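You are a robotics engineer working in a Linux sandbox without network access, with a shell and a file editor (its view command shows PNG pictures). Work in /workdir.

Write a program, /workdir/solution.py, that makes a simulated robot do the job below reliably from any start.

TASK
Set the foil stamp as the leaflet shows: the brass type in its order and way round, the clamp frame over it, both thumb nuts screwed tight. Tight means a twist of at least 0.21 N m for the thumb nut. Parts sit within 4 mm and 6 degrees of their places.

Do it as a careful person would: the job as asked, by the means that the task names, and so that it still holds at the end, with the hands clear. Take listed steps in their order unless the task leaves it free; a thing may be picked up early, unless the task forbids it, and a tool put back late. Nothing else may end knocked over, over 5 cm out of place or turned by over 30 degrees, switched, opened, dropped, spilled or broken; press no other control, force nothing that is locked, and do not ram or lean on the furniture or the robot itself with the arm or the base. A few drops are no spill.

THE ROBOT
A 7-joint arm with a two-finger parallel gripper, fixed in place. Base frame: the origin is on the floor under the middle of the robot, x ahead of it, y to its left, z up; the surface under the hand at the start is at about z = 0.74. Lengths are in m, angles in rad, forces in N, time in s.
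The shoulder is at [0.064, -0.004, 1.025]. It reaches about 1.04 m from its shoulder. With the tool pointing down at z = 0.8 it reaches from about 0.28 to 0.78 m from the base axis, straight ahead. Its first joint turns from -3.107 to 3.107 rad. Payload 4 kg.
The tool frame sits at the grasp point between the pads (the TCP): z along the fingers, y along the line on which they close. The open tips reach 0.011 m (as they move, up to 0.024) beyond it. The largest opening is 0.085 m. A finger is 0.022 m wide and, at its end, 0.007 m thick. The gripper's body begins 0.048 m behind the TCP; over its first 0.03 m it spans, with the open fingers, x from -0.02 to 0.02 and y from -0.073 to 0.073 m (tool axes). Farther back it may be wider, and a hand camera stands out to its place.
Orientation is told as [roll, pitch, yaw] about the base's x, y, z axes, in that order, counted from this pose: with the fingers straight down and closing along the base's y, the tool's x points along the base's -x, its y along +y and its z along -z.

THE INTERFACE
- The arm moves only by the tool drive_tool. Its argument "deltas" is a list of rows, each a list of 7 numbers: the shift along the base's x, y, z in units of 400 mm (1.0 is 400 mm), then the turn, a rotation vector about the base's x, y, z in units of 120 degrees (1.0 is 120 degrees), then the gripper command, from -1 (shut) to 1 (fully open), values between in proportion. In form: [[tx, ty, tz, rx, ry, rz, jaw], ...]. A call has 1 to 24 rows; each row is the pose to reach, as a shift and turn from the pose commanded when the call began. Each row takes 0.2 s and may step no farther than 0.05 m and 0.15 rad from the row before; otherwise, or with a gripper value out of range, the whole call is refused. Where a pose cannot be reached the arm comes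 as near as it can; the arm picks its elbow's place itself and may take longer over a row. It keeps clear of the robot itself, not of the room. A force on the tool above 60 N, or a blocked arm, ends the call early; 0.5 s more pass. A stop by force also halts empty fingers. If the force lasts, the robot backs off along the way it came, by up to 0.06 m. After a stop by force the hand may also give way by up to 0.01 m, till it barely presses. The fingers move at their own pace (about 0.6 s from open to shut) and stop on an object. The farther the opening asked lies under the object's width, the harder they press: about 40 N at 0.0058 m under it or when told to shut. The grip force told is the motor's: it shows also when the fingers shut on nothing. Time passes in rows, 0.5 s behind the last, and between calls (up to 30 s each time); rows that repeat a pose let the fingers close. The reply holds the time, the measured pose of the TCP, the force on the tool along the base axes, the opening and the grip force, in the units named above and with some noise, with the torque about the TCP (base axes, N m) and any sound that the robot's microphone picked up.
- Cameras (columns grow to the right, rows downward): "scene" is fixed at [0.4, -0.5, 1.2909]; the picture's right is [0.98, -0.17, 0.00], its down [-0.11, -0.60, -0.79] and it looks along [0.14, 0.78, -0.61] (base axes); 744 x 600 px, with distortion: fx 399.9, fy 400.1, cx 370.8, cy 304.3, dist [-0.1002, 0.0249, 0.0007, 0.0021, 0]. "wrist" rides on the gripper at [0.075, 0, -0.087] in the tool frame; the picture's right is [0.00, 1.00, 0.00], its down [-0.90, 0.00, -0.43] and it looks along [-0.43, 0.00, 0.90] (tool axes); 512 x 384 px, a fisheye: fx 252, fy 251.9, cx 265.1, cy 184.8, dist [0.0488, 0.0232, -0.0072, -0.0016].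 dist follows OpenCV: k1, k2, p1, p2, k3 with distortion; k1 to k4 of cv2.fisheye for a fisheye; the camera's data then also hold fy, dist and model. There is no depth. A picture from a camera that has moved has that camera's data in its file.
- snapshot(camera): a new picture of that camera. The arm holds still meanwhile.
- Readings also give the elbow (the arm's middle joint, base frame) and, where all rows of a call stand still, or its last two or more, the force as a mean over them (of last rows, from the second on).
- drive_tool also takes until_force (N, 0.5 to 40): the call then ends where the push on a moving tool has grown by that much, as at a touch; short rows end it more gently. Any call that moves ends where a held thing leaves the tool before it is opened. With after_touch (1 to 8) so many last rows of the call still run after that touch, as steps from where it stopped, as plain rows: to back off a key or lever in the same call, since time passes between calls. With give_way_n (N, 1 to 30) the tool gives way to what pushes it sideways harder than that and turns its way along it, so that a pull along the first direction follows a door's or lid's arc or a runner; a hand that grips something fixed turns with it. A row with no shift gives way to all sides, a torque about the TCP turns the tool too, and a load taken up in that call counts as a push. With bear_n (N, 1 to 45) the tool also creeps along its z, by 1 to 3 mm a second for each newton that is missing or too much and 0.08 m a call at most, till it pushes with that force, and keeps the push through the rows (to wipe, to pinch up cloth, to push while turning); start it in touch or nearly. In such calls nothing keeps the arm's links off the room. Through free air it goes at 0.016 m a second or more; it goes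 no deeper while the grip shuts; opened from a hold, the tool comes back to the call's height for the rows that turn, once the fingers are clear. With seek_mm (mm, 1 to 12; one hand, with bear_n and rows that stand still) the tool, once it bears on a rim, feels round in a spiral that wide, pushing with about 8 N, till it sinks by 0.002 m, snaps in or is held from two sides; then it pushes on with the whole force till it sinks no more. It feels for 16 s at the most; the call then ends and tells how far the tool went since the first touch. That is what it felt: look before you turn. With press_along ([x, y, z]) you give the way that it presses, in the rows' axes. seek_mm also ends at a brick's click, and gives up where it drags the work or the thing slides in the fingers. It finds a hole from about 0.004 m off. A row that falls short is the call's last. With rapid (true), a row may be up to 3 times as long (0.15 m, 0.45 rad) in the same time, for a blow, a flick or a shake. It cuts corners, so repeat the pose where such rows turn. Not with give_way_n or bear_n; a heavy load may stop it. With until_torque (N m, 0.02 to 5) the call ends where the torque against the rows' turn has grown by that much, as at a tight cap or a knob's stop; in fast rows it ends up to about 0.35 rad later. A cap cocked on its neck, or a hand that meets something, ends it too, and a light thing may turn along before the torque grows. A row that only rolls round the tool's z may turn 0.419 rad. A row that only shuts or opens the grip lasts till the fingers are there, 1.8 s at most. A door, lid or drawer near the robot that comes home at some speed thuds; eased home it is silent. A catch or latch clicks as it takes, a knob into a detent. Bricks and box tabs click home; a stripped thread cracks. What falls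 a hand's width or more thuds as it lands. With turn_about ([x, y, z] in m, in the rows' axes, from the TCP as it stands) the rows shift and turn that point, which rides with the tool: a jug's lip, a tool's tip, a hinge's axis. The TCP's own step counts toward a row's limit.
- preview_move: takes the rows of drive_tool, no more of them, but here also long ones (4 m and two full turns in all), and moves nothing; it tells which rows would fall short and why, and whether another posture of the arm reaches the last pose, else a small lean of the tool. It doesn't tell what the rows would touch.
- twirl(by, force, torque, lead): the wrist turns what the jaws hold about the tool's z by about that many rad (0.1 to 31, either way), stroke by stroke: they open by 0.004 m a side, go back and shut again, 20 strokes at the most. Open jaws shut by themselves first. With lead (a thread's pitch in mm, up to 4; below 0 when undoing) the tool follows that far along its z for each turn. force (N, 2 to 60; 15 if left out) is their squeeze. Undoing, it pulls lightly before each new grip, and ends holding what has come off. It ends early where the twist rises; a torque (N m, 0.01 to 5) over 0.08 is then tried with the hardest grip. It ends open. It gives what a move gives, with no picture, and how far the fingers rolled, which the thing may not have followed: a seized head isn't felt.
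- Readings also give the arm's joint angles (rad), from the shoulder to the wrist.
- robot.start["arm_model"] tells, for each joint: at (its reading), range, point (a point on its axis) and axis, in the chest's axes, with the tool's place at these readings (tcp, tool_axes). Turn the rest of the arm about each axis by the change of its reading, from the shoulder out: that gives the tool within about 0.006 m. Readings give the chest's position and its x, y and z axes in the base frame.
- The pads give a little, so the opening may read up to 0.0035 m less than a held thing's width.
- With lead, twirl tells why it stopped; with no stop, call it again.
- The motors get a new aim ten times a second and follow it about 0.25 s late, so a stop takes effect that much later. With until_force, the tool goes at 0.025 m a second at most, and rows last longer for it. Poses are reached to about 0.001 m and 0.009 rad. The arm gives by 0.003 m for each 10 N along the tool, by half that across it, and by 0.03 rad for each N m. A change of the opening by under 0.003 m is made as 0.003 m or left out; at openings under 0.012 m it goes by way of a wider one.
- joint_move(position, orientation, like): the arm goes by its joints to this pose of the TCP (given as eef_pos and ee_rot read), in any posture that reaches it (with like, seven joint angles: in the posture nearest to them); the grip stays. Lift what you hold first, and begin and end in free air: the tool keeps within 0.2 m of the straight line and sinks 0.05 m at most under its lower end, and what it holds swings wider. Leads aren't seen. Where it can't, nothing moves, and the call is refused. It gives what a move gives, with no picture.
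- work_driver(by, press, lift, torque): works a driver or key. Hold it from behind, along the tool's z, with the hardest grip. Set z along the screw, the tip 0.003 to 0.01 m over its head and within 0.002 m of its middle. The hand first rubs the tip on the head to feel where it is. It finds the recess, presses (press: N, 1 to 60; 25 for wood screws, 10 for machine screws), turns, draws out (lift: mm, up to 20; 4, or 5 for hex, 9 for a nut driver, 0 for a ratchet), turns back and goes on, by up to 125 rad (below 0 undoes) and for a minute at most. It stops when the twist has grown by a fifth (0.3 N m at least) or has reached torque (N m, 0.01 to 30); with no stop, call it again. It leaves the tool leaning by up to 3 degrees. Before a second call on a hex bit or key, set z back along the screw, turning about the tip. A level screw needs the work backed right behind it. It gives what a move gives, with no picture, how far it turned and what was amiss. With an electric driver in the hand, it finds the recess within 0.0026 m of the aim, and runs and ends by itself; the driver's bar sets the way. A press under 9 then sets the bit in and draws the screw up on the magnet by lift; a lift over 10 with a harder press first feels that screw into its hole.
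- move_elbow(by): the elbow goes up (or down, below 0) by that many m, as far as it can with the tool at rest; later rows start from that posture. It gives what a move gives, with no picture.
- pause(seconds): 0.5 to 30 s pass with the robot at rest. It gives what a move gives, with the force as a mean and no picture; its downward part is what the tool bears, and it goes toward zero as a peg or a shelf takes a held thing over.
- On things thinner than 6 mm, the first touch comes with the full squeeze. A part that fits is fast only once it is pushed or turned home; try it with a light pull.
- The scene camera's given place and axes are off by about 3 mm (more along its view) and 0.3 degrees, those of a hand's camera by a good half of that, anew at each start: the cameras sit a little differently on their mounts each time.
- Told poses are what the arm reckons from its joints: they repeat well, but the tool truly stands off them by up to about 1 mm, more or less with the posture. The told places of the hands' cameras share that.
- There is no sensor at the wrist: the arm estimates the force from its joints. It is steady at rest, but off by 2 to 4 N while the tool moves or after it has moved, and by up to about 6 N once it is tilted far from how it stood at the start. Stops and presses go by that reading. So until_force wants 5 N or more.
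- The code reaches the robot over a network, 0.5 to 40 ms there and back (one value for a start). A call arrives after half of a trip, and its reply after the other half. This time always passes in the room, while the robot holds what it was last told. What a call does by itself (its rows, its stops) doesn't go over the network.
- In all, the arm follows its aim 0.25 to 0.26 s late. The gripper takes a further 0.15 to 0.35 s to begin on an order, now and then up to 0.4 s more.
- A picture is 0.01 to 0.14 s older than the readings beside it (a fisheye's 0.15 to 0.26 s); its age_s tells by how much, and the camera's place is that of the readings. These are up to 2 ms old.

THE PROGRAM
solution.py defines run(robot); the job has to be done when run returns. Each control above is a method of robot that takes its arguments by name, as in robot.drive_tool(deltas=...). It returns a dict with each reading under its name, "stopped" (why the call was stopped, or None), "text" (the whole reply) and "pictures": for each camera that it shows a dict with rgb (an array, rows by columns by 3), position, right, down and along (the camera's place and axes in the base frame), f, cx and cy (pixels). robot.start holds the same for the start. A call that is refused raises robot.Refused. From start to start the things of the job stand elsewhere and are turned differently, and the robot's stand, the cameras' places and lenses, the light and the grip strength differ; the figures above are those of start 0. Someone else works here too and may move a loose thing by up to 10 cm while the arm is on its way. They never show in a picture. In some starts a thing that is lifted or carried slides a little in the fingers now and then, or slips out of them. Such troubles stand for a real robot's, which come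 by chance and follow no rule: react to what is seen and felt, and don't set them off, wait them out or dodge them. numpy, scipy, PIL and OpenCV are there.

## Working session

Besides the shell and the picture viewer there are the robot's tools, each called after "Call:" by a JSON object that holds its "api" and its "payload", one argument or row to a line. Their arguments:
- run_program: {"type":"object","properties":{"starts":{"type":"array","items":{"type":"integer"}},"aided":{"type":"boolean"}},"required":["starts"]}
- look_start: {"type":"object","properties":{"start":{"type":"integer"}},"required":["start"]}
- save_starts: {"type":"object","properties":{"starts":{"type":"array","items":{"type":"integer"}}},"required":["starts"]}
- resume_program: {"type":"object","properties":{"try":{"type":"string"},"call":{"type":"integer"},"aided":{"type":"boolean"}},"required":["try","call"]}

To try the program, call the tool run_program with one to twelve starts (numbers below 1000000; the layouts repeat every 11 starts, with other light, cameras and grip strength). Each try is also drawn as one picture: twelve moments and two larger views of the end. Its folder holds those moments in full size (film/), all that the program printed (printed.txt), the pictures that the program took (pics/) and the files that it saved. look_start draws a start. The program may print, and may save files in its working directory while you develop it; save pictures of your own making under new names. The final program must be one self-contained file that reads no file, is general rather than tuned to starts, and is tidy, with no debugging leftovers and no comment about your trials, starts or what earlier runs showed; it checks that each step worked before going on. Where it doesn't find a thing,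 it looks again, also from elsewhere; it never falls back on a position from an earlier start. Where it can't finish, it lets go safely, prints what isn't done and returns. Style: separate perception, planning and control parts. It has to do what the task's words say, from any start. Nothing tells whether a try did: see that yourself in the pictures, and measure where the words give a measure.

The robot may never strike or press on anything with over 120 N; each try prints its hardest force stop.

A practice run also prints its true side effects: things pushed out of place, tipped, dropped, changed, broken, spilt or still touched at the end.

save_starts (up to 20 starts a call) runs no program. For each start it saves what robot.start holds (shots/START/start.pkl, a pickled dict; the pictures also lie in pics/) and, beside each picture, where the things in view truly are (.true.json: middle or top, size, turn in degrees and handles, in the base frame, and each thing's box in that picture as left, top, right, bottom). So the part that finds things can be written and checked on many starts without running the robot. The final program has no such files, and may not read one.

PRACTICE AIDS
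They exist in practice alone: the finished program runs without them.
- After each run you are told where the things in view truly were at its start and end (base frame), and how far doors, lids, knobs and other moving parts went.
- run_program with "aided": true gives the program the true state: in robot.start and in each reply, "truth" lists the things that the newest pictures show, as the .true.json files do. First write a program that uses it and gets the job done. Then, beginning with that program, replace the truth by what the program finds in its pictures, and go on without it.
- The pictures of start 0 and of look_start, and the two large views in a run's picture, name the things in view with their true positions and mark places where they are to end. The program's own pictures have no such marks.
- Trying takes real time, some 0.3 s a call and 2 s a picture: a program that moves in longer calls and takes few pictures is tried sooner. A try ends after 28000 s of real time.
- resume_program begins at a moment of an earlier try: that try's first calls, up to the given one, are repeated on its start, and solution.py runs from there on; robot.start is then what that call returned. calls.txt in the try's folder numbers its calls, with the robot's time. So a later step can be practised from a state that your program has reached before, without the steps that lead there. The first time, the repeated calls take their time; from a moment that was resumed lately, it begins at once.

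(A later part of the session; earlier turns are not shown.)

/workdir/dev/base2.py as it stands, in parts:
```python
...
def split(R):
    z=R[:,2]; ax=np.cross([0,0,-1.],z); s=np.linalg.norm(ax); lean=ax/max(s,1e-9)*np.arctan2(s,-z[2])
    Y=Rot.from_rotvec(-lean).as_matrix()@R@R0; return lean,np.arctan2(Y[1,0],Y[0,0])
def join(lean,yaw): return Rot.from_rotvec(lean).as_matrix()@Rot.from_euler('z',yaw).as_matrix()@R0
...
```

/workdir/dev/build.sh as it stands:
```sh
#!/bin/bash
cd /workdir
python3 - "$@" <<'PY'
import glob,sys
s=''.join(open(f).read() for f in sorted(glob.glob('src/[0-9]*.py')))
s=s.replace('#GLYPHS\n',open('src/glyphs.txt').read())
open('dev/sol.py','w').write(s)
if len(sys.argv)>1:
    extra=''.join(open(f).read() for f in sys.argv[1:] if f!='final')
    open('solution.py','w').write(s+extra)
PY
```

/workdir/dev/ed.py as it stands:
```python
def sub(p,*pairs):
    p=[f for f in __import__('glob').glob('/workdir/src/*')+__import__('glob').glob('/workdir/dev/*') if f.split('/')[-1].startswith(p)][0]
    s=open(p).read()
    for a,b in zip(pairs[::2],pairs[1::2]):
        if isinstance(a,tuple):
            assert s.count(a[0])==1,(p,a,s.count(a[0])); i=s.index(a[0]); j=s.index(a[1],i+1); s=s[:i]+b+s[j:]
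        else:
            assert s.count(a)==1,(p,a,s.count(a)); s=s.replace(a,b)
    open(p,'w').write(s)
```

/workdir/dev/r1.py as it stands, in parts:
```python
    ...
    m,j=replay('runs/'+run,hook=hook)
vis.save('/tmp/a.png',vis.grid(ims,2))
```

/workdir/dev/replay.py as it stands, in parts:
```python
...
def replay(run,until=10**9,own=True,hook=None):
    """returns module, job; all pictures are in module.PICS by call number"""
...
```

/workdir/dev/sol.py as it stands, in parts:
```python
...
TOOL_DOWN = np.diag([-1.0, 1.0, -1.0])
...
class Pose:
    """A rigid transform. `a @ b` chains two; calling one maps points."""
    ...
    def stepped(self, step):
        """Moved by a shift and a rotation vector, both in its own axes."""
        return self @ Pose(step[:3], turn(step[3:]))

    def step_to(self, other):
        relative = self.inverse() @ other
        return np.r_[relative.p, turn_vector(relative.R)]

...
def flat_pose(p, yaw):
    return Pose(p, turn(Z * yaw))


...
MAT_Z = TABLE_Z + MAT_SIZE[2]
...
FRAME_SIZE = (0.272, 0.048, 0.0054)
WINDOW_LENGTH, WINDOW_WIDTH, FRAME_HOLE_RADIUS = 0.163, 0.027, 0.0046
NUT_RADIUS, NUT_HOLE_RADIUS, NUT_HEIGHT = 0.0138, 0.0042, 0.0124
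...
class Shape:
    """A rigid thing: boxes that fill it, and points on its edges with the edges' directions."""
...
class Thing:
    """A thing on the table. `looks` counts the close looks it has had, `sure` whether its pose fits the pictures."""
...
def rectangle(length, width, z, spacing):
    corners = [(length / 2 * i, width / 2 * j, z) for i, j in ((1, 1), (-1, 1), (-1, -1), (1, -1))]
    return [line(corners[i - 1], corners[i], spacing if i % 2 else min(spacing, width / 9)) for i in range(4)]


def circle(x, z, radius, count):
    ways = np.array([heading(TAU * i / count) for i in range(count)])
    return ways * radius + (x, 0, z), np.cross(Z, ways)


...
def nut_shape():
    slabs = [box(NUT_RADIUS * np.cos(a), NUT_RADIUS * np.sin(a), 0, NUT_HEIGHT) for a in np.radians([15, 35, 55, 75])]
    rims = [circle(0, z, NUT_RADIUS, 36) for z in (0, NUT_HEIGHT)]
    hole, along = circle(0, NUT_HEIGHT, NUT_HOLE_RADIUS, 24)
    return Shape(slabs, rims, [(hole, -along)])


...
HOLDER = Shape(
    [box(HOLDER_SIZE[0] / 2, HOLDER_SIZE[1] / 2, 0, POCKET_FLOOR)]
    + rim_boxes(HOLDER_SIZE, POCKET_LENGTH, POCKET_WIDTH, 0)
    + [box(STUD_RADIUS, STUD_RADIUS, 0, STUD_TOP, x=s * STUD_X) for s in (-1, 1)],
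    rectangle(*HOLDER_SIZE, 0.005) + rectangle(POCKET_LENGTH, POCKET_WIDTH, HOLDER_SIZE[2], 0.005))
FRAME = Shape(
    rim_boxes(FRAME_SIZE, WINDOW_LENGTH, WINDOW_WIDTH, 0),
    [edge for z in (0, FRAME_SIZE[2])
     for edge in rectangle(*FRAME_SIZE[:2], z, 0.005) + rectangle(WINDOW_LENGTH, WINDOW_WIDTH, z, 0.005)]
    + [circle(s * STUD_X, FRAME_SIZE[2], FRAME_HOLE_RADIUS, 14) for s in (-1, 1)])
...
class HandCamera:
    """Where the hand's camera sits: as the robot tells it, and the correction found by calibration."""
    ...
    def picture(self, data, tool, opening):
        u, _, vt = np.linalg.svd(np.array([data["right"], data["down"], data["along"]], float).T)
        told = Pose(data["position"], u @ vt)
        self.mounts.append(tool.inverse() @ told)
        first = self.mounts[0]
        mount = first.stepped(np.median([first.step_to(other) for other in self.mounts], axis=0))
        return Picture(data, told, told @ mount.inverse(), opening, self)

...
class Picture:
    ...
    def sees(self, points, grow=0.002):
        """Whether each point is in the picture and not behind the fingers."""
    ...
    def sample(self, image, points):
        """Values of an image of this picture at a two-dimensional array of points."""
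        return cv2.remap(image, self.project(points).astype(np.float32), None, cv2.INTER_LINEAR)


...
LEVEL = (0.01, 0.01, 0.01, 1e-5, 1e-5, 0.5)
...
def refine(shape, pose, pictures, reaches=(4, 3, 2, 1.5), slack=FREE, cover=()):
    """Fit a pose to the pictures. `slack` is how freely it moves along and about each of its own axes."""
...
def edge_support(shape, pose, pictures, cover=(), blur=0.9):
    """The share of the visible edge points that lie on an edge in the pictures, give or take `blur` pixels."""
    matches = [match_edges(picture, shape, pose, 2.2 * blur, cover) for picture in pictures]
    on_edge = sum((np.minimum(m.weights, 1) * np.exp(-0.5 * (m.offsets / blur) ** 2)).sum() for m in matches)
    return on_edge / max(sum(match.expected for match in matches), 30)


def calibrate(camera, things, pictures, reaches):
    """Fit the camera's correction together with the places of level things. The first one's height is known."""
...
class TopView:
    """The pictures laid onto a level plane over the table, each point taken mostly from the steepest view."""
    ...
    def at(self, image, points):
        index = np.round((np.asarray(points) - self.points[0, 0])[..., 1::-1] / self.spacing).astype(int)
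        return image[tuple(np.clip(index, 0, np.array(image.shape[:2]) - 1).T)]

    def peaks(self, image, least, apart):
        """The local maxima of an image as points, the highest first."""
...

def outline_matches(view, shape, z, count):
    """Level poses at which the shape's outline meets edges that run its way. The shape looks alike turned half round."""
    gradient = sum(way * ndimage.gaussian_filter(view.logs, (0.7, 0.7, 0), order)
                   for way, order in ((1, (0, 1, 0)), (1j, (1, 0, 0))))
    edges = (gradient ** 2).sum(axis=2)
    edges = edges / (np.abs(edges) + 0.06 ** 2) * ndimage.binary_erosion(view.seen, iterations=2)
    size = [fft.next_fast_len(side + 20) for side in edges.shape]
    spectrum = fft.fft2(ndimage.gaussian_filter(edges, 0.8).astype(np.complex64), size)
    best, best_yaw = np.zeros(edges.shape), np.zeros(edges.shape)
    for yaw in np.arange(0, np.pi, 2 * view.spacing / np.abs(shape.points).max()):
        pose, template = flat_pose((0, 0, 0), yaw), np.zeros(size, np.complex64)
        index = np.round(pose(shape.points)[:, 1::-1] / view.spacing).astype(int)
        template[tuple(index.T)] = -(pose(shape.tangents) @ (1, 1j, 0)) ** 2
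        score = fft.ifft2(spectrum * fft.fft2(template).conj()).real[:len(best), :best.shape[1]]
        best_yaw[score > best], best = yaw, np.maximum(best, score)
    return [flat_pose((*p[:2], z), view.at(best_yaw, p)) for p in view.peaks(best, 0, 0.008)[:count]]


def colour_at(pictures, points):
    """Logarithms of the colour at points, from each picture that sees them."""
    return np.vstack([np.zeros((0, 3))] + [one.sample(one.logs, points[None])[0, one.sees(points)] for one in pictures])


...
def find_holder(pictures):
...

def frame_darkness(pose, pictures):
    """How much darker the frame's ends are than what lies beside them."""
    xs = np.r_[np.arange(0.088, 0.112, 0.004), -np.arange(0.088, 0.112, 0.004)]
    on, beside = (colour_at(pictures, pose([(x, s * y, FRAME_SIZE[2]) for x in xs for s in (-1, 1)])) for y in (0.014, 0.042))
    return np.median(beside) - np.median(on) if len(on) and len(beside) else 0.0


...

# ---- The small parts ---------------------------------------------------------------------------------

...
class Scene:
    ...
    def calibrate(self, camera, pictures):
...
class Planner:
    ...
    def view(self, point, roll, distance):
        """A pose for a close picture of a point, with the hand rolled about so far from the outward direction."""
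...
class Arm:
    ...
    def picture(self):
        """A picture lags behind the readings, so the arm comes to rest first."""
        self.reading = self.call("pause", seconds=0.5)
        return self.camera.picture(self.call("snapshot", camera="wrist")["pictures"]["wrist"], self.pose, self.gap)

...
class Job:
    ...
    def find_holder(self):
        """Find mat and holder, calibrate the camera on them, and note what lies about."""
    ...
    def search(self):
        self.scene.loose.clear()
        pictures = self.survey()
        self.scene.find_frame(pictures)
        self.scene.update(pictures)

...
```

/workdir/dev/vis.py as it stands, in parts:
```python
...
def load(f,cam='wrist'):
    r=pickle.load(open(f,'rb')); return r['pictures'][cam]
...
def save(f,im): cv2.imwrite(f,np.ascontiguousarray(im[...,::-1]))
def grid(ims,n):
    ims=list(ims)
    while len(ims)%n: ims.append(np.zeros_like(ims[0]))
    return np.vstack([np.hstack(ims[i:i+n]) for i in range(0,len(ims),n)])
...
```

```bash
cd /workdir && grep -E "^\[4(6[0-9]|7[0-9]|8[0-7]) " runs/016_start6/trace.txt | cut -c1-200; grep find_holder runs/016_start1/trace.txt | cut -c1-200; cat > dev/r4.py <<'EOF'
from replay import *
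import vis,off
np.set_printoptions(suppress=True,precision=2,linewidth=200)
ims=[]
def hook(m):
    f=m.find_frame
    def g(pictures):
        z=m.MAT_Z+.006
        for pose in m.outline_matches(m.TopView(pictures, z + m.FRAME_SIZE[2], 0.003), m.FRAME, z, 8):
            p=m.refine(m.FRAME, pose, pictures, (5, 3, 2), m.LEVEL)
            print(p.p*1e3,round(np.degrees(p.yaw)),'%.2f %.2f'%(m.edge_support(m.FRAME,p,pictures,blur=1.5),m.frame_darkness(p,pictures)))
        ims.extend(p.rgb.astype(np.uint8) for p in pictures[:4])
        return f(pictures)
    m.find_frame=g
m,j=replay('runs/016_start1',hook=hook,until=45)
vis.save('/tmp/a.png',vis.grid(ims,2))
EOF
./py dev/r4.py
```

```text
[464 t=674] move_elbow  [-0.187, 0.764, 0.26, 1.6, -0.253, 0.81, -1.377] None
[466 t=675] examine nut?(538,-181) -> nut(537,-180) err[ 0.4 -0.2  0.2] yaw0.0 tilt0/0
[469 t=685] move_elbow  [-0.497, 0.75, -0.218, 1.587, 0.199, 0.826, 1.77] None
[471 t=686] confirm nut True d[0.0 -0.3 -0.0]r[0.0 -0.0 -0.0] sup 0.80 err[ 0.4 -0.5  0.2] yaw0.0 tilt0/0
[476 t=691] look_in_hand nut d[0.3 -0.0 -0.0]r[0.0 0.0 0.0] free d[0.7 -0.0 -0.8]r[0.0 -0.7 -0.0] bias d[0.7 0.0 -0.8]r[0.0 -0.5 0.0] sup 0.81 err[-0.3 -0.8  0.3] yaw0.0 tilt0/1
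[477 t=692] pick nut True lean 0 gap 0.0273 grip 36.0 q[-0.49, 0.791, -0.209, 1.611, 0.22, 0.759, 1.759]
[480 t=695] look_in_hand nut d[-0.1 0.0 -0.0]r[0.0 0.0 -0.0] free d[0.8 0.0 -0.8]r[0.0 -1.1 -0.0] bias d[0.8 -0.0 -0.8]r[0.0 -0.5 0.0] sup 0.71 err[ 0.4 -1.4 -0. ] yaw0.0 tilt0/1
[480 t=695] track_holder True d[0.0 0.3 0.0]r[-0.0 -0.0 -0.0] sup 0.96
[483 t=700] lower 3.1 d[-0.3 0.1 -3.1]r[0.1 0.0 0.0] F[-1.8, 0.9, -1.0]
[485 t=701] look_in_hand nut d[0.9 -0.1 -1.1]r[0.0 -0.8 -0.0] free d[0.6 -0.0 -0.7]r[0.0 -0.7 -0.0] bias d[0.7 -0.0 -0.8]r[0.0 -0.5 0.0] sup 0.77 err[ 0.  -1.4 -1. ] yaw0.0 tilt1/1
[486 t=719] drive_tool seek [-0.208, 1.007, -0.216, 1.061, 0.208, 1.086, 1.559] None
[486 t=719] feel_in -1.9 d[-1.0 -4.2 1.9]r[-0.5 -0.9 0.1]
[487 t=770] twirl 13.5 0.23 -> (13.509, False) strokes 5 z 0.7968 None
[42 t=64] find_holder holder [641.56 100.16 748.  ] -90.04 True cam d[-0.7 1.5 0.0]r[-0.0 -0.0 0.0] frame(488,59) A?(744,55) heart?(751,137) brass?(752,-180) Y?(700,388) K?(585,-237) B?(606,431) E?(55
[546.01  97.68 753.54] 88 0.57 0.44
[587.06  98.79 754.18] 91 0.62 -0.08
[546.95 151.63 755.08] 90 0.61 0.19
[591.25 136.57 744.25] 89 0.64 -0.08
[641.75  98.04 753.36] 86 0.60 -0.12
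[488.37 102.4  760.22] 90 0.71 0.00
[488.44  83.11 761.41] 90 0.70 0.06
[488.36  60.21 760.59] 90 0.69 0.43
```

View /tmp/a.png

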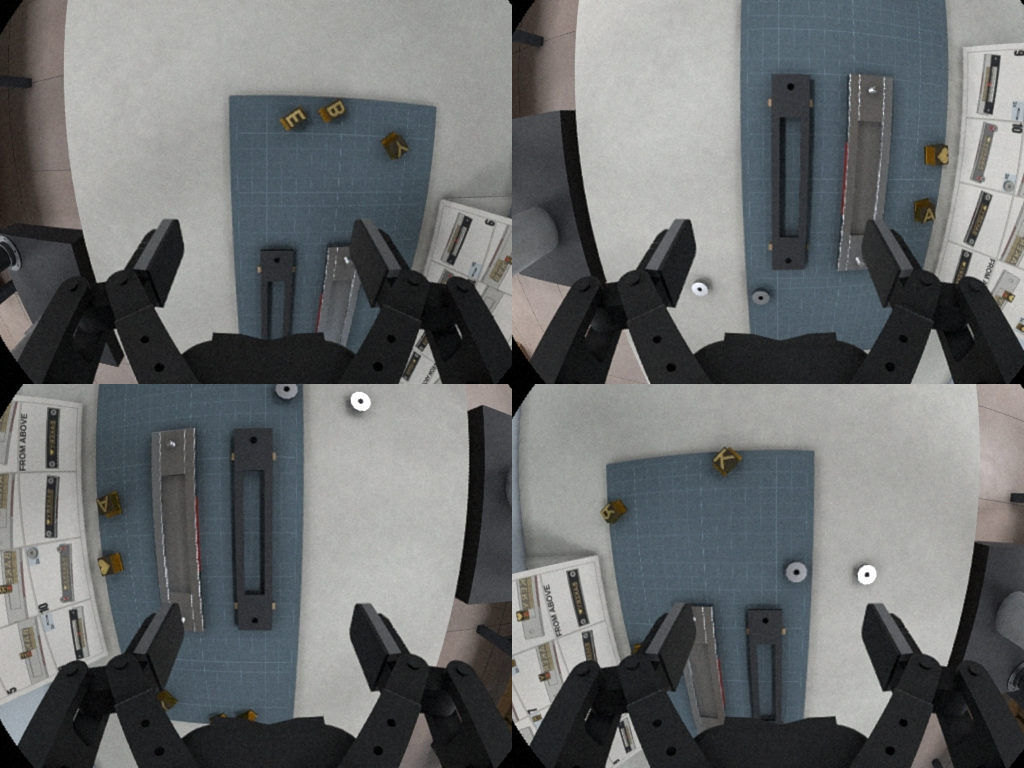

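```bash
cd /workdir && cat > dev/dump.py <<'EOF'
"""survey and calibration pictures of runs -> /tmp/surveys.pkl (plain data)"""
import pickle,glob,cv2,sys,numpy as np
from sol import *
def pictures(run,upto=10**9):
    log=pickle.load(open(run+'/log.pkl','rb')); files=sorted(glob.glob(run+'/pics/*_wrist.png')); cam=HandCamera(); out={}; k=0; n=0; prev=None; tr={}
    for name,kw,r in log:
        if isinstance(r,str): continue
        if r['pictures']:
            rd=r if name=='start' else prev
            tool=Pose(rd["eef_pos"], Rotation.from_euler("xyz", rd["ee_rot"]).as_matrix() @ TOOL_DOWN)
            if n<=upto: out[n]=cam.picture({**r['pictures']['wrist'],'rgb':cv2.imread(files[k])[...,::-1]},tool,rd['finger_gap']); tr[n]=r.get('truth')
            k+=1
        prev=r; n+=1
    return cam,out,tr
EOF
cat > dev/e5.py <<'EOF'
from ed import sub
sub('40_',
('def outline_matches','def colour_at'),
'''def outline_matches(view, shape, z, count, dark=False):
    """Level poses at which the shape's outline meets edges that run its way, with the shape darker if `dark`."""
    gradient = sum(way * ndimage.gaussian_filter(view.logs, (0.7, 0.7, 0), order)
                   for way, order in ((1, (0, 1, 0)), (1j, (1, 0, 0))))
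    edges, power = (gradient[..., 2], 1) if dark else ((gradient ** 2).sum(axis=2), 2)
    edges = edges / (np.abs(edges) + 0.06 ** power) * ndimage.binary_erosion(view.seen, iterations=2)
    size = [fft.next_fast_len(side + 20) for side in edges.shape]
    spectrum = fft.fft2(ndimage.gaussian_filter(edges, 0.8).astype(np.complex64), size)
    best, best_yaw = np.zeros(edges.shape), np.zeros(edges.shape)
    for yaw in np.arange(0, np.pi, 2 * view.spacing / np.abs(shape.points).max()):
        pose, template = flat_pose((0, 0, 0), yaw), np.zeros(size, np.complex64)
        index = np.round(pose(shape.points)[:, 1::-1] / view.spacing).astype(int)
        template[tuple(index.T)] = (pose(shape.tangents) @ (-1j, 1, 0)) ** power
        score = fft.ifft2(spectrum * fft.fft2(template).conj()).real[:len(best), :best.shape[1]]
        best_yaw[score > best], best = yaw, np.maximum(best, score)
    return [flat_pose((*p[:2], z), view.at(best_yaw, p)) for p in view.peaks(best, 0, 0.008)[:count]]


''',
('def frame_darkness','# ---- The small parts'),
'''def frame_contrast(pose, pictures):
    """How surely the frame is darker than what lies beside it and in its window, from -1 to 1, at its weakest part."""
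    ends, bars = np.arange(0.090, 0.132, 0.006), np.arange(0, 0.078, 0.006)
    pairs = [[((x, 0.019), (x, 0.038)) for x in ends], [((x, 0.019), (x, 0.038)) for x in bars],
             [((0.131, y), (0.149, y)) for y in (0.008, 0.013, 0.018)]]
    scores = []
    for part, signs in itertools.product(pairs, itertools.product((1, -1), repeat=2)):
        on, beside = (pose(np.c_[points * signs, [FRAME_SIZE[2]] * len(points)]) for points in np.swapaxes(part, 0, 1))
        steps = [np.diff(one.sample(one.logs[..., 2], np.array([on, beside])), axis=0)[0, one.sees(on) & one.sees(beside)]
                 for one in pictures]
        if sum(map(len, steps)):
            scores.append(np.clip(np.concatenate(steps) / 0.25, -1, 1).mean())
    return float(np.mean(sorted(scores)[:4])) if scores else 0.0


def find_frame(pictures):
    """The frame on its rests or the mat, else on the holder or on top of the types."""
    for z in MAT_Z + np.array([0.006, 0.018, 0.032]):
        poses = [refine(FRAME, pose, pictures, (3, 2, 2), LEVEL)
                 for pose in outline_matches(TopView(pictures, z + FRAME_SIZE[2], 0.003), FRAME, z, 3, dark=True)]
        for pose in poses:
            if frame_contrast(pose, pictures) > 0.5 and edge_support(FRAME, pose, pictures, blur=1.5) > 0.4:
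                return Thing("frame", FRAME, pose, True)
    return None


''')
sub('20_','''def circle(x, z, radius, count):''','''def opening(edges):
    """Edges turned round, so that the solid lies to their left also where they bound a hole."""
    return [(points, -tangents) for points, tangents in edges]


def circle(x, z, radius, count):''',
'''    hole, along = circle(0, NUT_HEIGHT, NUT_HOLE_RADIUS, 24)
    return Shape(slabs, rims, [(hole, -along)])''','''    return Shape(slabs, rims, opening([circle(0, NUT_HEIGHT, NUT_HOLE_RADIUS, 24)]))''',
"+ rectangle(WINDOW_LENGTH, WINDOW_WIDTH, z, 0.005)]","+ opening(rectangle(WINDOW_LENGTH, WINDOW_WIDTH, z, 0.005))]")
import re
s=open('/workdir/src/20_models.py').read().replace('def opening(edges)','def hollow(edges)').replace('opening([circle','hollow([circle').replace('opening(rectangle','hollow(rectangle'); open('/workdir/src/20_models.py','w').write(s)
EOF
./py dev/e5.py && dev/build.sh && cat > dev/f6.py <<'EOF'
from dump import *
import time
np.set_printoptions(suppress=True,precision=1,linewidth=200)
for run in sorted(glob.glob('runs/01[456]_*')):
    cam,ps,tr=pictures(run,45); ps=[ps[k] for k in sorted(ps)][1:]
    t=[x for k in tr for x in tr[k] or [] if 'frame' in x['name']][0]['centre']
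    pictures_=ps[:5]; z=MAT_Z+.006; out=[]
    for pose in outline_matches(TopView(pictures_, z + FRAME_SIZE[2], 0.003), FRAME, z, 4,True):
        p=refine(FRAME, pose, pictures_, (3, 2, 2), LEVEL)
        out.append(f"{(pose.p-t)[:2]*1e3}>{(p(FRAME.centre)-t)*1e3} s{edge_support(FRAME,p,pictures_,blur=1.5):.2f} c{frame_contrast(p,pictures_):.2f}")
    print(run[5:],' | '.join(out))
EOF
./py dev/f6.py
```

```text
014_start2 [ 7. -1.]>[8.5 0.4 0.8] s0.52 c0.76 | [  7. -37.]>[  9.9 -38.8  -4. ] s0.50 c0.01 | [49. 77.]>[48.2 76.7  6. ] s0.60 c-0.12 | [ 61. 329.]>[ 62.4 326.9  -6.7] s0.53 c0.05
014_start7 [ 7. -4.]>[ 10.1  -4.4 -10. ] s0.49 c0.69 | [ 7. 38.]>[10.1 37.  -1.1] s0.48 c0.02 | [  10. -100.]>[ 10.9 -99.8  -1.6] s0.49 c-0.03 | [46. -1.]>[47.3 -1.6  5.5] s0.58 c-0.23
015_start0 [ 7. -1.]>[ 8.  -0.5 -0.2] s0.49 c0.90 | [ 7. 38.]>[ 9.4 38.6 -6.6] s0.42 c-0.01 | [  7. -37.]>[  7.6 -37.2  -0.4] s0.41 c-0.02 | [10. 80.]>[10.8 81.  -4.5] s0.45 c-0.18
015_start3 [4. 2.]>[ 4.5  1.4 -1.2] s0.46 c1.00 | [  7. -37.]>[  9.8 -38.4  -3.8] s0.51 c0.05 | [ 4. 38.]>[ 5.1 37.8 -6.6] s0.38 c-0.02 | [ 7. 71.]>[ 7.5 70.8  1.4] s0.40 c-0.18
015_start4 [ 4. -2.]>[ 1.7  1.1 -4. ] s0.59 c1.00 | [ 7. 40.]>[ 7.7 41.8 -2.1] s0.38 c0.02 | [ 7. 79.]>[ 6.8 77.1 -0.1] s0.36 c-0.22 | [322.  40.]>[325.3  40.8  -4.4] s0.38 c-0.08
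015_start5 [7. 4.]>[7.9 4.5 1.4] s0.45 c0.66 | [  4. -35.]>[  2.5 -36.3  -2.8] s0.45 c0.02 | [49. 73.]>[48.3 72.6  6.1] s0.62 c-0.21 | [  73. -332.]>[  73.8 -334.2   -6.1] s0.44 c-0.12
015_start8 [ 7. -3.]>[ 8.   0.  -4.5] s0.55 c0.83 | [  7. -36.]>[  7.8 -35.   -1.5] s0.48 c0.03 | [ 7. 78.]>[ 6.8 77.2 -0.1] s0.44 c-0.34 | [  64. -333.]>[  64.8 -332.6    1.6] s0.44 c-0.05
015_start9 [ 5. -2.]>[0.7 0.3 6. ] s0.71 c1.00 | [ 68. 328.]>[ 69.7 324.9  -1.8] s0.53 c-0.08 | [ 89. 328.]>[ 88.8 325.   -1.9] s0.52 c-0.08 | [ 2. 76.]>[ 1.2 77.9 -2.6] s0.38 c-0.18
016_start1 [ 7. -1.]>[ 8.4 -0.7 -4. ] s0.55 c0.92 | [ 7. 35.]>[ 7.8 34.7 -1.9] s0.48 c-0.01 | [10. 83.]>[10.  83.1  0.5] s0.60 c-0.11 | [ 202. -160.]>[ 207.9 -160.8  -10.3] s0.60 c0.18
016_start10 [-1. -3.]>[-1.6 -0.5 -2.3] s0.61 c1.00 | [-1. 78.]>[-2.4 77.  -0.2] s0.38 c-0.33 | [ 62. 333.]>[ 64.1 330.9  -3.1] s0.39 c0.02 | [ 98. 333.]>[ 98.3 331.1  -1.5] s0.40 c-0.01
016_start3 [ 4. -1.]>[ 4.6  1.1 -1.2] s0.46 c1.00 | [  7. -37.]>[  9.8 -38.   -4.7] s0.51 c0.04 | [ 7. 77.]>[ 8.2 77.6 -1. ] s0.39 c-0.18 | [46. -1.]>[46.4 -0.8  8. ] s0.61 c-0.20
016_start5 [7. 4.]>[8.  4.5 1.5] s0.46 c0.61 | [49. 79.]>[49.  77.2  2.9] s0.59 c-0.24 | [  73. -332.]>[  74.3 -332.9   -1.7] s0.41 c-0.16 | [ 103. -332.]>[ 104.5 -333.7   -5.2] s0.46 c-0.09
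016_start6 [ 2. -2.]>[ 0.5 -0.8 -1.9] s0.80 c1.00 | [ 5. 76.]>[ 3.5 75.2  0.9] s0.51 c-0.18 | [  2. -77.]>[ -0.4 -76.9   2.2] s0.58 c-0.18 | [ 89. -59.]>[ 88.5 -59.5  -0.6] s0.51 c0.14
016_start8 [ 7. -3.]>[ 7.8  0.2 -4.3] s0.53 c0.89 | [  7. -36.]>[  7.9 -35.4  -1.2] s0.48 c-0.03 | [ 7. 78.]>[ 6.7 77.8 -1.5] s0.44 c-0.34 | [-35.  90.]>[-36.   89.7   0.3] s0.48 c-0.06
```

```bash
cd /workdir && cat > dev/f7.py <<'EOF'
from dump import *
import time,off,vis
np.set_printoptions(suppress=True,precision=1,linewidth=200)
st=lambda s:"d[%.1f %.1f %.1f]r[%.2f %.2f %.2f]"%(*s[:3]*1e3,*np.degrees(s[3:]))
ims=[]
for run in sorted(glob.glob('runs/01[456]_*')):
    cam,ps,tr=pictures(run,45); ps=[ps[k] for k in sorted(ps)][1:]
    t=[x for k in tr for x in tr[k] or [] if 'frame' in x['name']][0]['centre']
    h=find_holder(ps[:5]); close=ps[5:11]
    H=Thing('h',HOLDER,h.pose); F=Thing('f',FRAME,flat_pose((t[0],t[1],.756),np.pi/2))
    calibrate(cam,[H,F],close,(12,8,5,3,2,2)); a=cam.correction; cam.correction=Pose()
    H2=Thing('h',HOLDER,h.pose); calibrate(cam,[H2],close,(12,8,5,3,2,2))
    out=[]
    z=MAT_Z+.006
    for pics in (close,ps[:5]):
        pose=outline_matches(TopView(pics, z + FRAME_SIZE[2], 0.003), FRAME, z, 1,True)[0]
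        fits=[refine(FRAME,pose.stepped(np.r_[0,y,0,0,0,0]),pics,(6,4,3,2),LEVEL) for y in (-.008,-.004,0,.004,.008)]
        s=[edge_support(FRAME,p,pics) for p in fits]; p=fits[np.argmax(s)]
        out.append(f"{(pose.p-t)[:2]*1e3}>{(p(FRAME.centre)-t)*1e3} {np.array(s)*10} c{frame_contrast(p,pics):.2f}")
    print(run[5:],st(Pose().step_to(a)),'diff',st(a.step_to(cam.correction)),'hs%.2f'%edge_support(HOLDER,H2.pose,close),(H2.pose.p-H.pose.p)*1e3,'\n      ',' | '.join(out))
EOF
./py dev/f7.py
```

```text
014_start2 d[-0.6 -0.1 1.6]r[0.01 -0.02 0.03] diff d[-0.0 0.0 0.1]r[-0.01 0.01 -0.01] hs0.91 [-0.  0. -0.] 
       [ 9.8 -8. ]>[ 0.  -8.8  0.5] [2.2 3.2 3.9 2.8 7. ] c0.60 | [ 7. -1.]>[-0.1  0.4 -0.2] [5.1 5.2 5.2 9.2 9.2] c1.00
014_start7 d[-0.2 0.6 -3.7]r[0.04 0.03 0.03] diff d[0.0 0.0 0.1]r[-0.02 -0.02 -0.02] hs0.91 [-0.   0.1 -0. ] 
       [9.5 9.6]>[-0.2  8.3  0.4] [1.8 3.2 3.6 2.6 6.7] c0.28 | [ 7. -1.]>[-0.   0.2  0.2] [4.7 4.2 4.2 7.8 7.8] c0.88
015_start0 d[-0.5 0.9 2.2]r[0.02 -0.08 0.01] diff d[-0.2 0.0 0.1]r[0.00 0.06 -0.01] hs0.85 [-0.  0. -0.] 
       [ 9.3 -8.2]>[ 0.  -8.1  0.6] [2.3 3.4 3.8 2.7 6. ] c0.62 | [7. 2.]>[-0.1  0.4  0. ] [3.8 4.6 4.  7.9 7.9] c1.00
015_start3 d[0.4 0.1 -0.2]r[-0.03 -0.09 0.17] diff d[-0.2 0.1 0.1]r[0.01 0.07 -0.05] hs0.80 [-0.  0. -0.] 
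       [ 7.4 10.4]>[-0.8  9.1  0.7] [2.4 3.7 3.6 2.7 6.2] c0.49 | [4. 2.]>[-1.2  0.9 -0.8] [3.9 4.9 4.3 8.2 8.2] c1.00
015_start4 d[-0.6 1.1 -3.3]r[-0.00 0.03 -0.01] diff d[0.0 0.0 0.3]r[-0.00 -0.02 -0.00] hs0.85 [-0.   0.1 -0. ] 
       [ 7.6 10.6]>[-0.2  9.4  0.4] [2.2 3.7 3.5 3.8 6.5] c0.51 | [ 7. -2.]>[-0.4  1.1 -0.3] [4.3 3.6 3.2 7.  7. ] c1.00
015_start5 d[0.1 3.1 -0.9]r[-0.01 0.03 0.02] diff d[0.0 0.0 0.2]r[0.01 -0.02 -0.01] hs0.90 [-0.  0. -0.] 
       [8.1 9.7]>[-0.2  8.7  0.4] [2.8 4.2 3.9 3.4 6.8] c0.49 | [7. 7.]>[ 0.5  4.5 -6.4] [4.1 4.2 3.6 6.1 6.1] c0.99
015_start8 d[0.7 1.3 -6.1]r[0.03 -0.01 0.03] diff d[-0.0 0.0 0.2]r[-0.02 0.00 -0.01] hs0.90 [-0.   0.1 -0. ] 
       [ 7. 10.]>[-0.8  9.5  0.7] [2.7 4.3 4.  3.5 6.8] c0.43 | [ 7. -3.]>[-0.8  0.3  0.7] [5.6 4.3 5.4 8.1 8.1] c1.00
015_start9 d[0.7 -2.9 1.5]r[0.01 0.02 0.10] diff d[0.0 -0.0 -0.0]r[-0.01 -0.02 -0.03] hs0.90 [-0.  0. -0.] 
       [ 9.3 -9.3]>[ -0.  -10.2   0.4] [2.2 3.3 3.8 2.4 6.6] c0.46 | [2. 1.]>[ 0.2 -0.3  0.2] [3.4 7.3 7.3 7.3 3.9] c1.00
016_start1 d[-0.6 1.4 -0.0]r[-0.06 -0.04 0.01] diff d[-0.1 0.1 0.1]r[0.02 0.02 -0.01] hs0.91 [-0.  0. -0.] 
       [7.6 9.3]>[-0.5  9.2  0.7] [3.1 4.4 4.2 3.5 7. ] c0.42 | [ 7. -1.]>[-0.6 -0.2 -0.6] [5.6 5.4 4.5 8.8 8.8] c1.00
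016_start10 d[-1.8 0.8 -3.1]r[-0.02 -0.06 -0.12] diff d[-0.1 0.1 0.1]r[0.02 0.04 0.03] hs0.87 [-0. -0. -0.] 
       [7.9 8.5]>[-0.3  9.   0.6] [1.8 3.6 3.3 2.5 6.6] c0.45 | [2. 0.]>[-0.7  0.4 -0.9] [3.8 7.6 7.6 7.6 7.6] c1.00
016_start3 d[0.5 -0.2 -0.3]r[-0.03 -0.10 0.16] diff d[-0.3 0.0 0.0]r[0.02 0.08 -0.05] hs0.83 [ 0.  0. -0.] 
       [ 7.2 -7.2]>[-0.8 -7.6  0.6] [2.4 3.7 3.7 3.3 6. ] c0.28 | [ 4. -1.]>[-1.1  1.1 -1.2] [3.9 4.8 4.3 8.4 8.4] c1.00
016_start5 d[0.1 3.2 -1.0]r[0.01 0.03 0.04] diff d[0.0 -0.0 0.1]r[-0.01 -0.02 -0.01] hs0.91 [-0.  0. -0.] 
       [ 7.  10.2]>[-0.3  9.2  0.5] [3.2 4.3 4.  4.3 6.8] c0.48 | [7. 7.]>[ 0.5  5.4 -8.4] [4.1 4.3 3.8 6.  6. ] c1.00
016_start6 d[1.3 0.5 -1.8]r[-0.02 -0.04 -0.08] diff d[-0.1 0.1 0.3]r[0.01 0.03 0.03] hs0.88 [-0. -0. -0.] 
       [ 7.5 -6.3]>[ 0.5 -6.4  0.4] [3.3 4.2 4.  4.3 6.8] c0.59 | [ 2. -5.]>[ 0.3 -0.7 -0.1] [4.2 7.3 7.3 7.3 4.1] c1.00
016_start8 d[0.7 1.3 -6.0]r[0.02 -0.02 0.04] diff d[-0.1 -0.0 0.1]r[-0.01 0.01 -0.01] hs0.90 [-0.  0. -0.] 
       [7.  9.1]>[-0.8  8.6  0.7] [2.8 4.2 4.  3.8 6.9] c0.46 | [ 7. -3.]>[-0.5  0.4  0.5] [5.6 4.1 5.2 7.8 7.8] c1.00
```

```bash
cd /workdir && for k in confirm look_in_hand track_holder; do echo $k; cat runs/01[456]_*/trace.txt | grep " $k " | python3 -c "
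import sys,re,collections
d=collections.defaultdict(list)
for l in sys.stdin:
    w=l.split(); n=w[3]; n=n if n in('frame','nut','brass','True','False') else 'type'
    m=re.search(r'sup (\S+)',l)
    if m: d[n].append(float(m.group(1)))
for n in d: print('  ',n,len(d[n]),sorted(d[n])[:12])
"; done; cat runs/01[456]_*/trace.txt | grep " lower " | awk '{print $4}' | sort -n | tr '\n' ' '
```

```text
confirm
   type 156 [0.69, 0.72, 0.72, 0.73, 0.73, 0.74, 0.75, 0.75, 0.75, 0.76, 0.77, 0.78]
   frame 14 [0.5, 0.63, 0.67, 0.68, 0.72, 0.75, 0.77, 0.78, 0.79, 0.79, 0.8, 0.8]
   nut 18 [0.7, 0.72, 0.75, 0.75, 0.76, 0.77, 0.77, 0.79, 0.8, 0.8, 0.8, 0.81]
   brass 4 [0.58, 0.88, 0.92, 0.96]
look_in_hand
   type 317 [0.6, 0.65, 0.68, 0.68, 0.7, 0.7, 0.72, 0.73, 0.73, 0.73, 0.74, 0.74]
   frame 37 [0.45, 0.54, 0.57, 0.58, 0.63, 0.65, 0.65, 0.66, 0.67, 0.67, 0.68, 0.68]
   nut 37 [0.65, 0.69, 0.7, 0.7, 0.71, 0.71, 0.71, 0.72, 0.73, 0.73, 0.76, 0.76]
   brass 6 [0.75, 0.82, 0.83, 0.86, 0.88, 0.9]
track_holder
   True 325 [0.59, 0.81, 0.81, 0.82, 0.83, 0.83, 0.84, 0.84, 0.84, 0.84, 0.85, 0.85]
-1.4 -1.2 -1.0 -1.0 -1.0 -0.8 -0.7 -0.6 -0.5 -0.4 -0.4 -0.3 -0.3 -0.2 -0.2 -0.2 -0.2 -0.2 -0.2 -0.2 -0.2 -0.2 -0.2 -0.2 -0.2 -0.1 -0.1 -0.1 -0.1 -0.1 -0.1 -0.1 -0.1 -0.1 -0.1 -0.1 -0.1 -0.1 -0.1 -0.1 -0.1 -0.1 -0.1 -0.1 -0.1 -0.0 -0.0 -0.0 -0.0 -0.0 -0.0 -0.0 -0.0 -0.0 -0.0 -0.0 0.0 0.0 0.0 0.0 0.0 0.0 0.0 0.0 0.0 0.0 0.1 0.1 0.1 0.1 0.1 0.1 0.1 0.1 0.1 0.1 0.1 0.1 0.1 0.1 0.1 0.1 0.1 0.1 0.1 0.1 0.1 0.2 0.2 0.2 0.2 0.2 0.2 0.2 0.2 0.2 0.2 0.2 0.2 0.2 0.2 0.2 0.2 0.2 0.2 0.2 0.2 0.2 0.3 0.3 0.3 0.3 0.3 0.3 0.3 0.3 0.3 0.3 0.4 0.4 0.4 0.4 0.4 0.4 0.4 0.5 0.7 0.7 0.7 0.8 0.9 1.0 1.2 1.3 1.3 1.3 1.4 1.5 1.5 1.7 2.3 2.4 2.7 2.8 3.1 3.7 16.6 
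```

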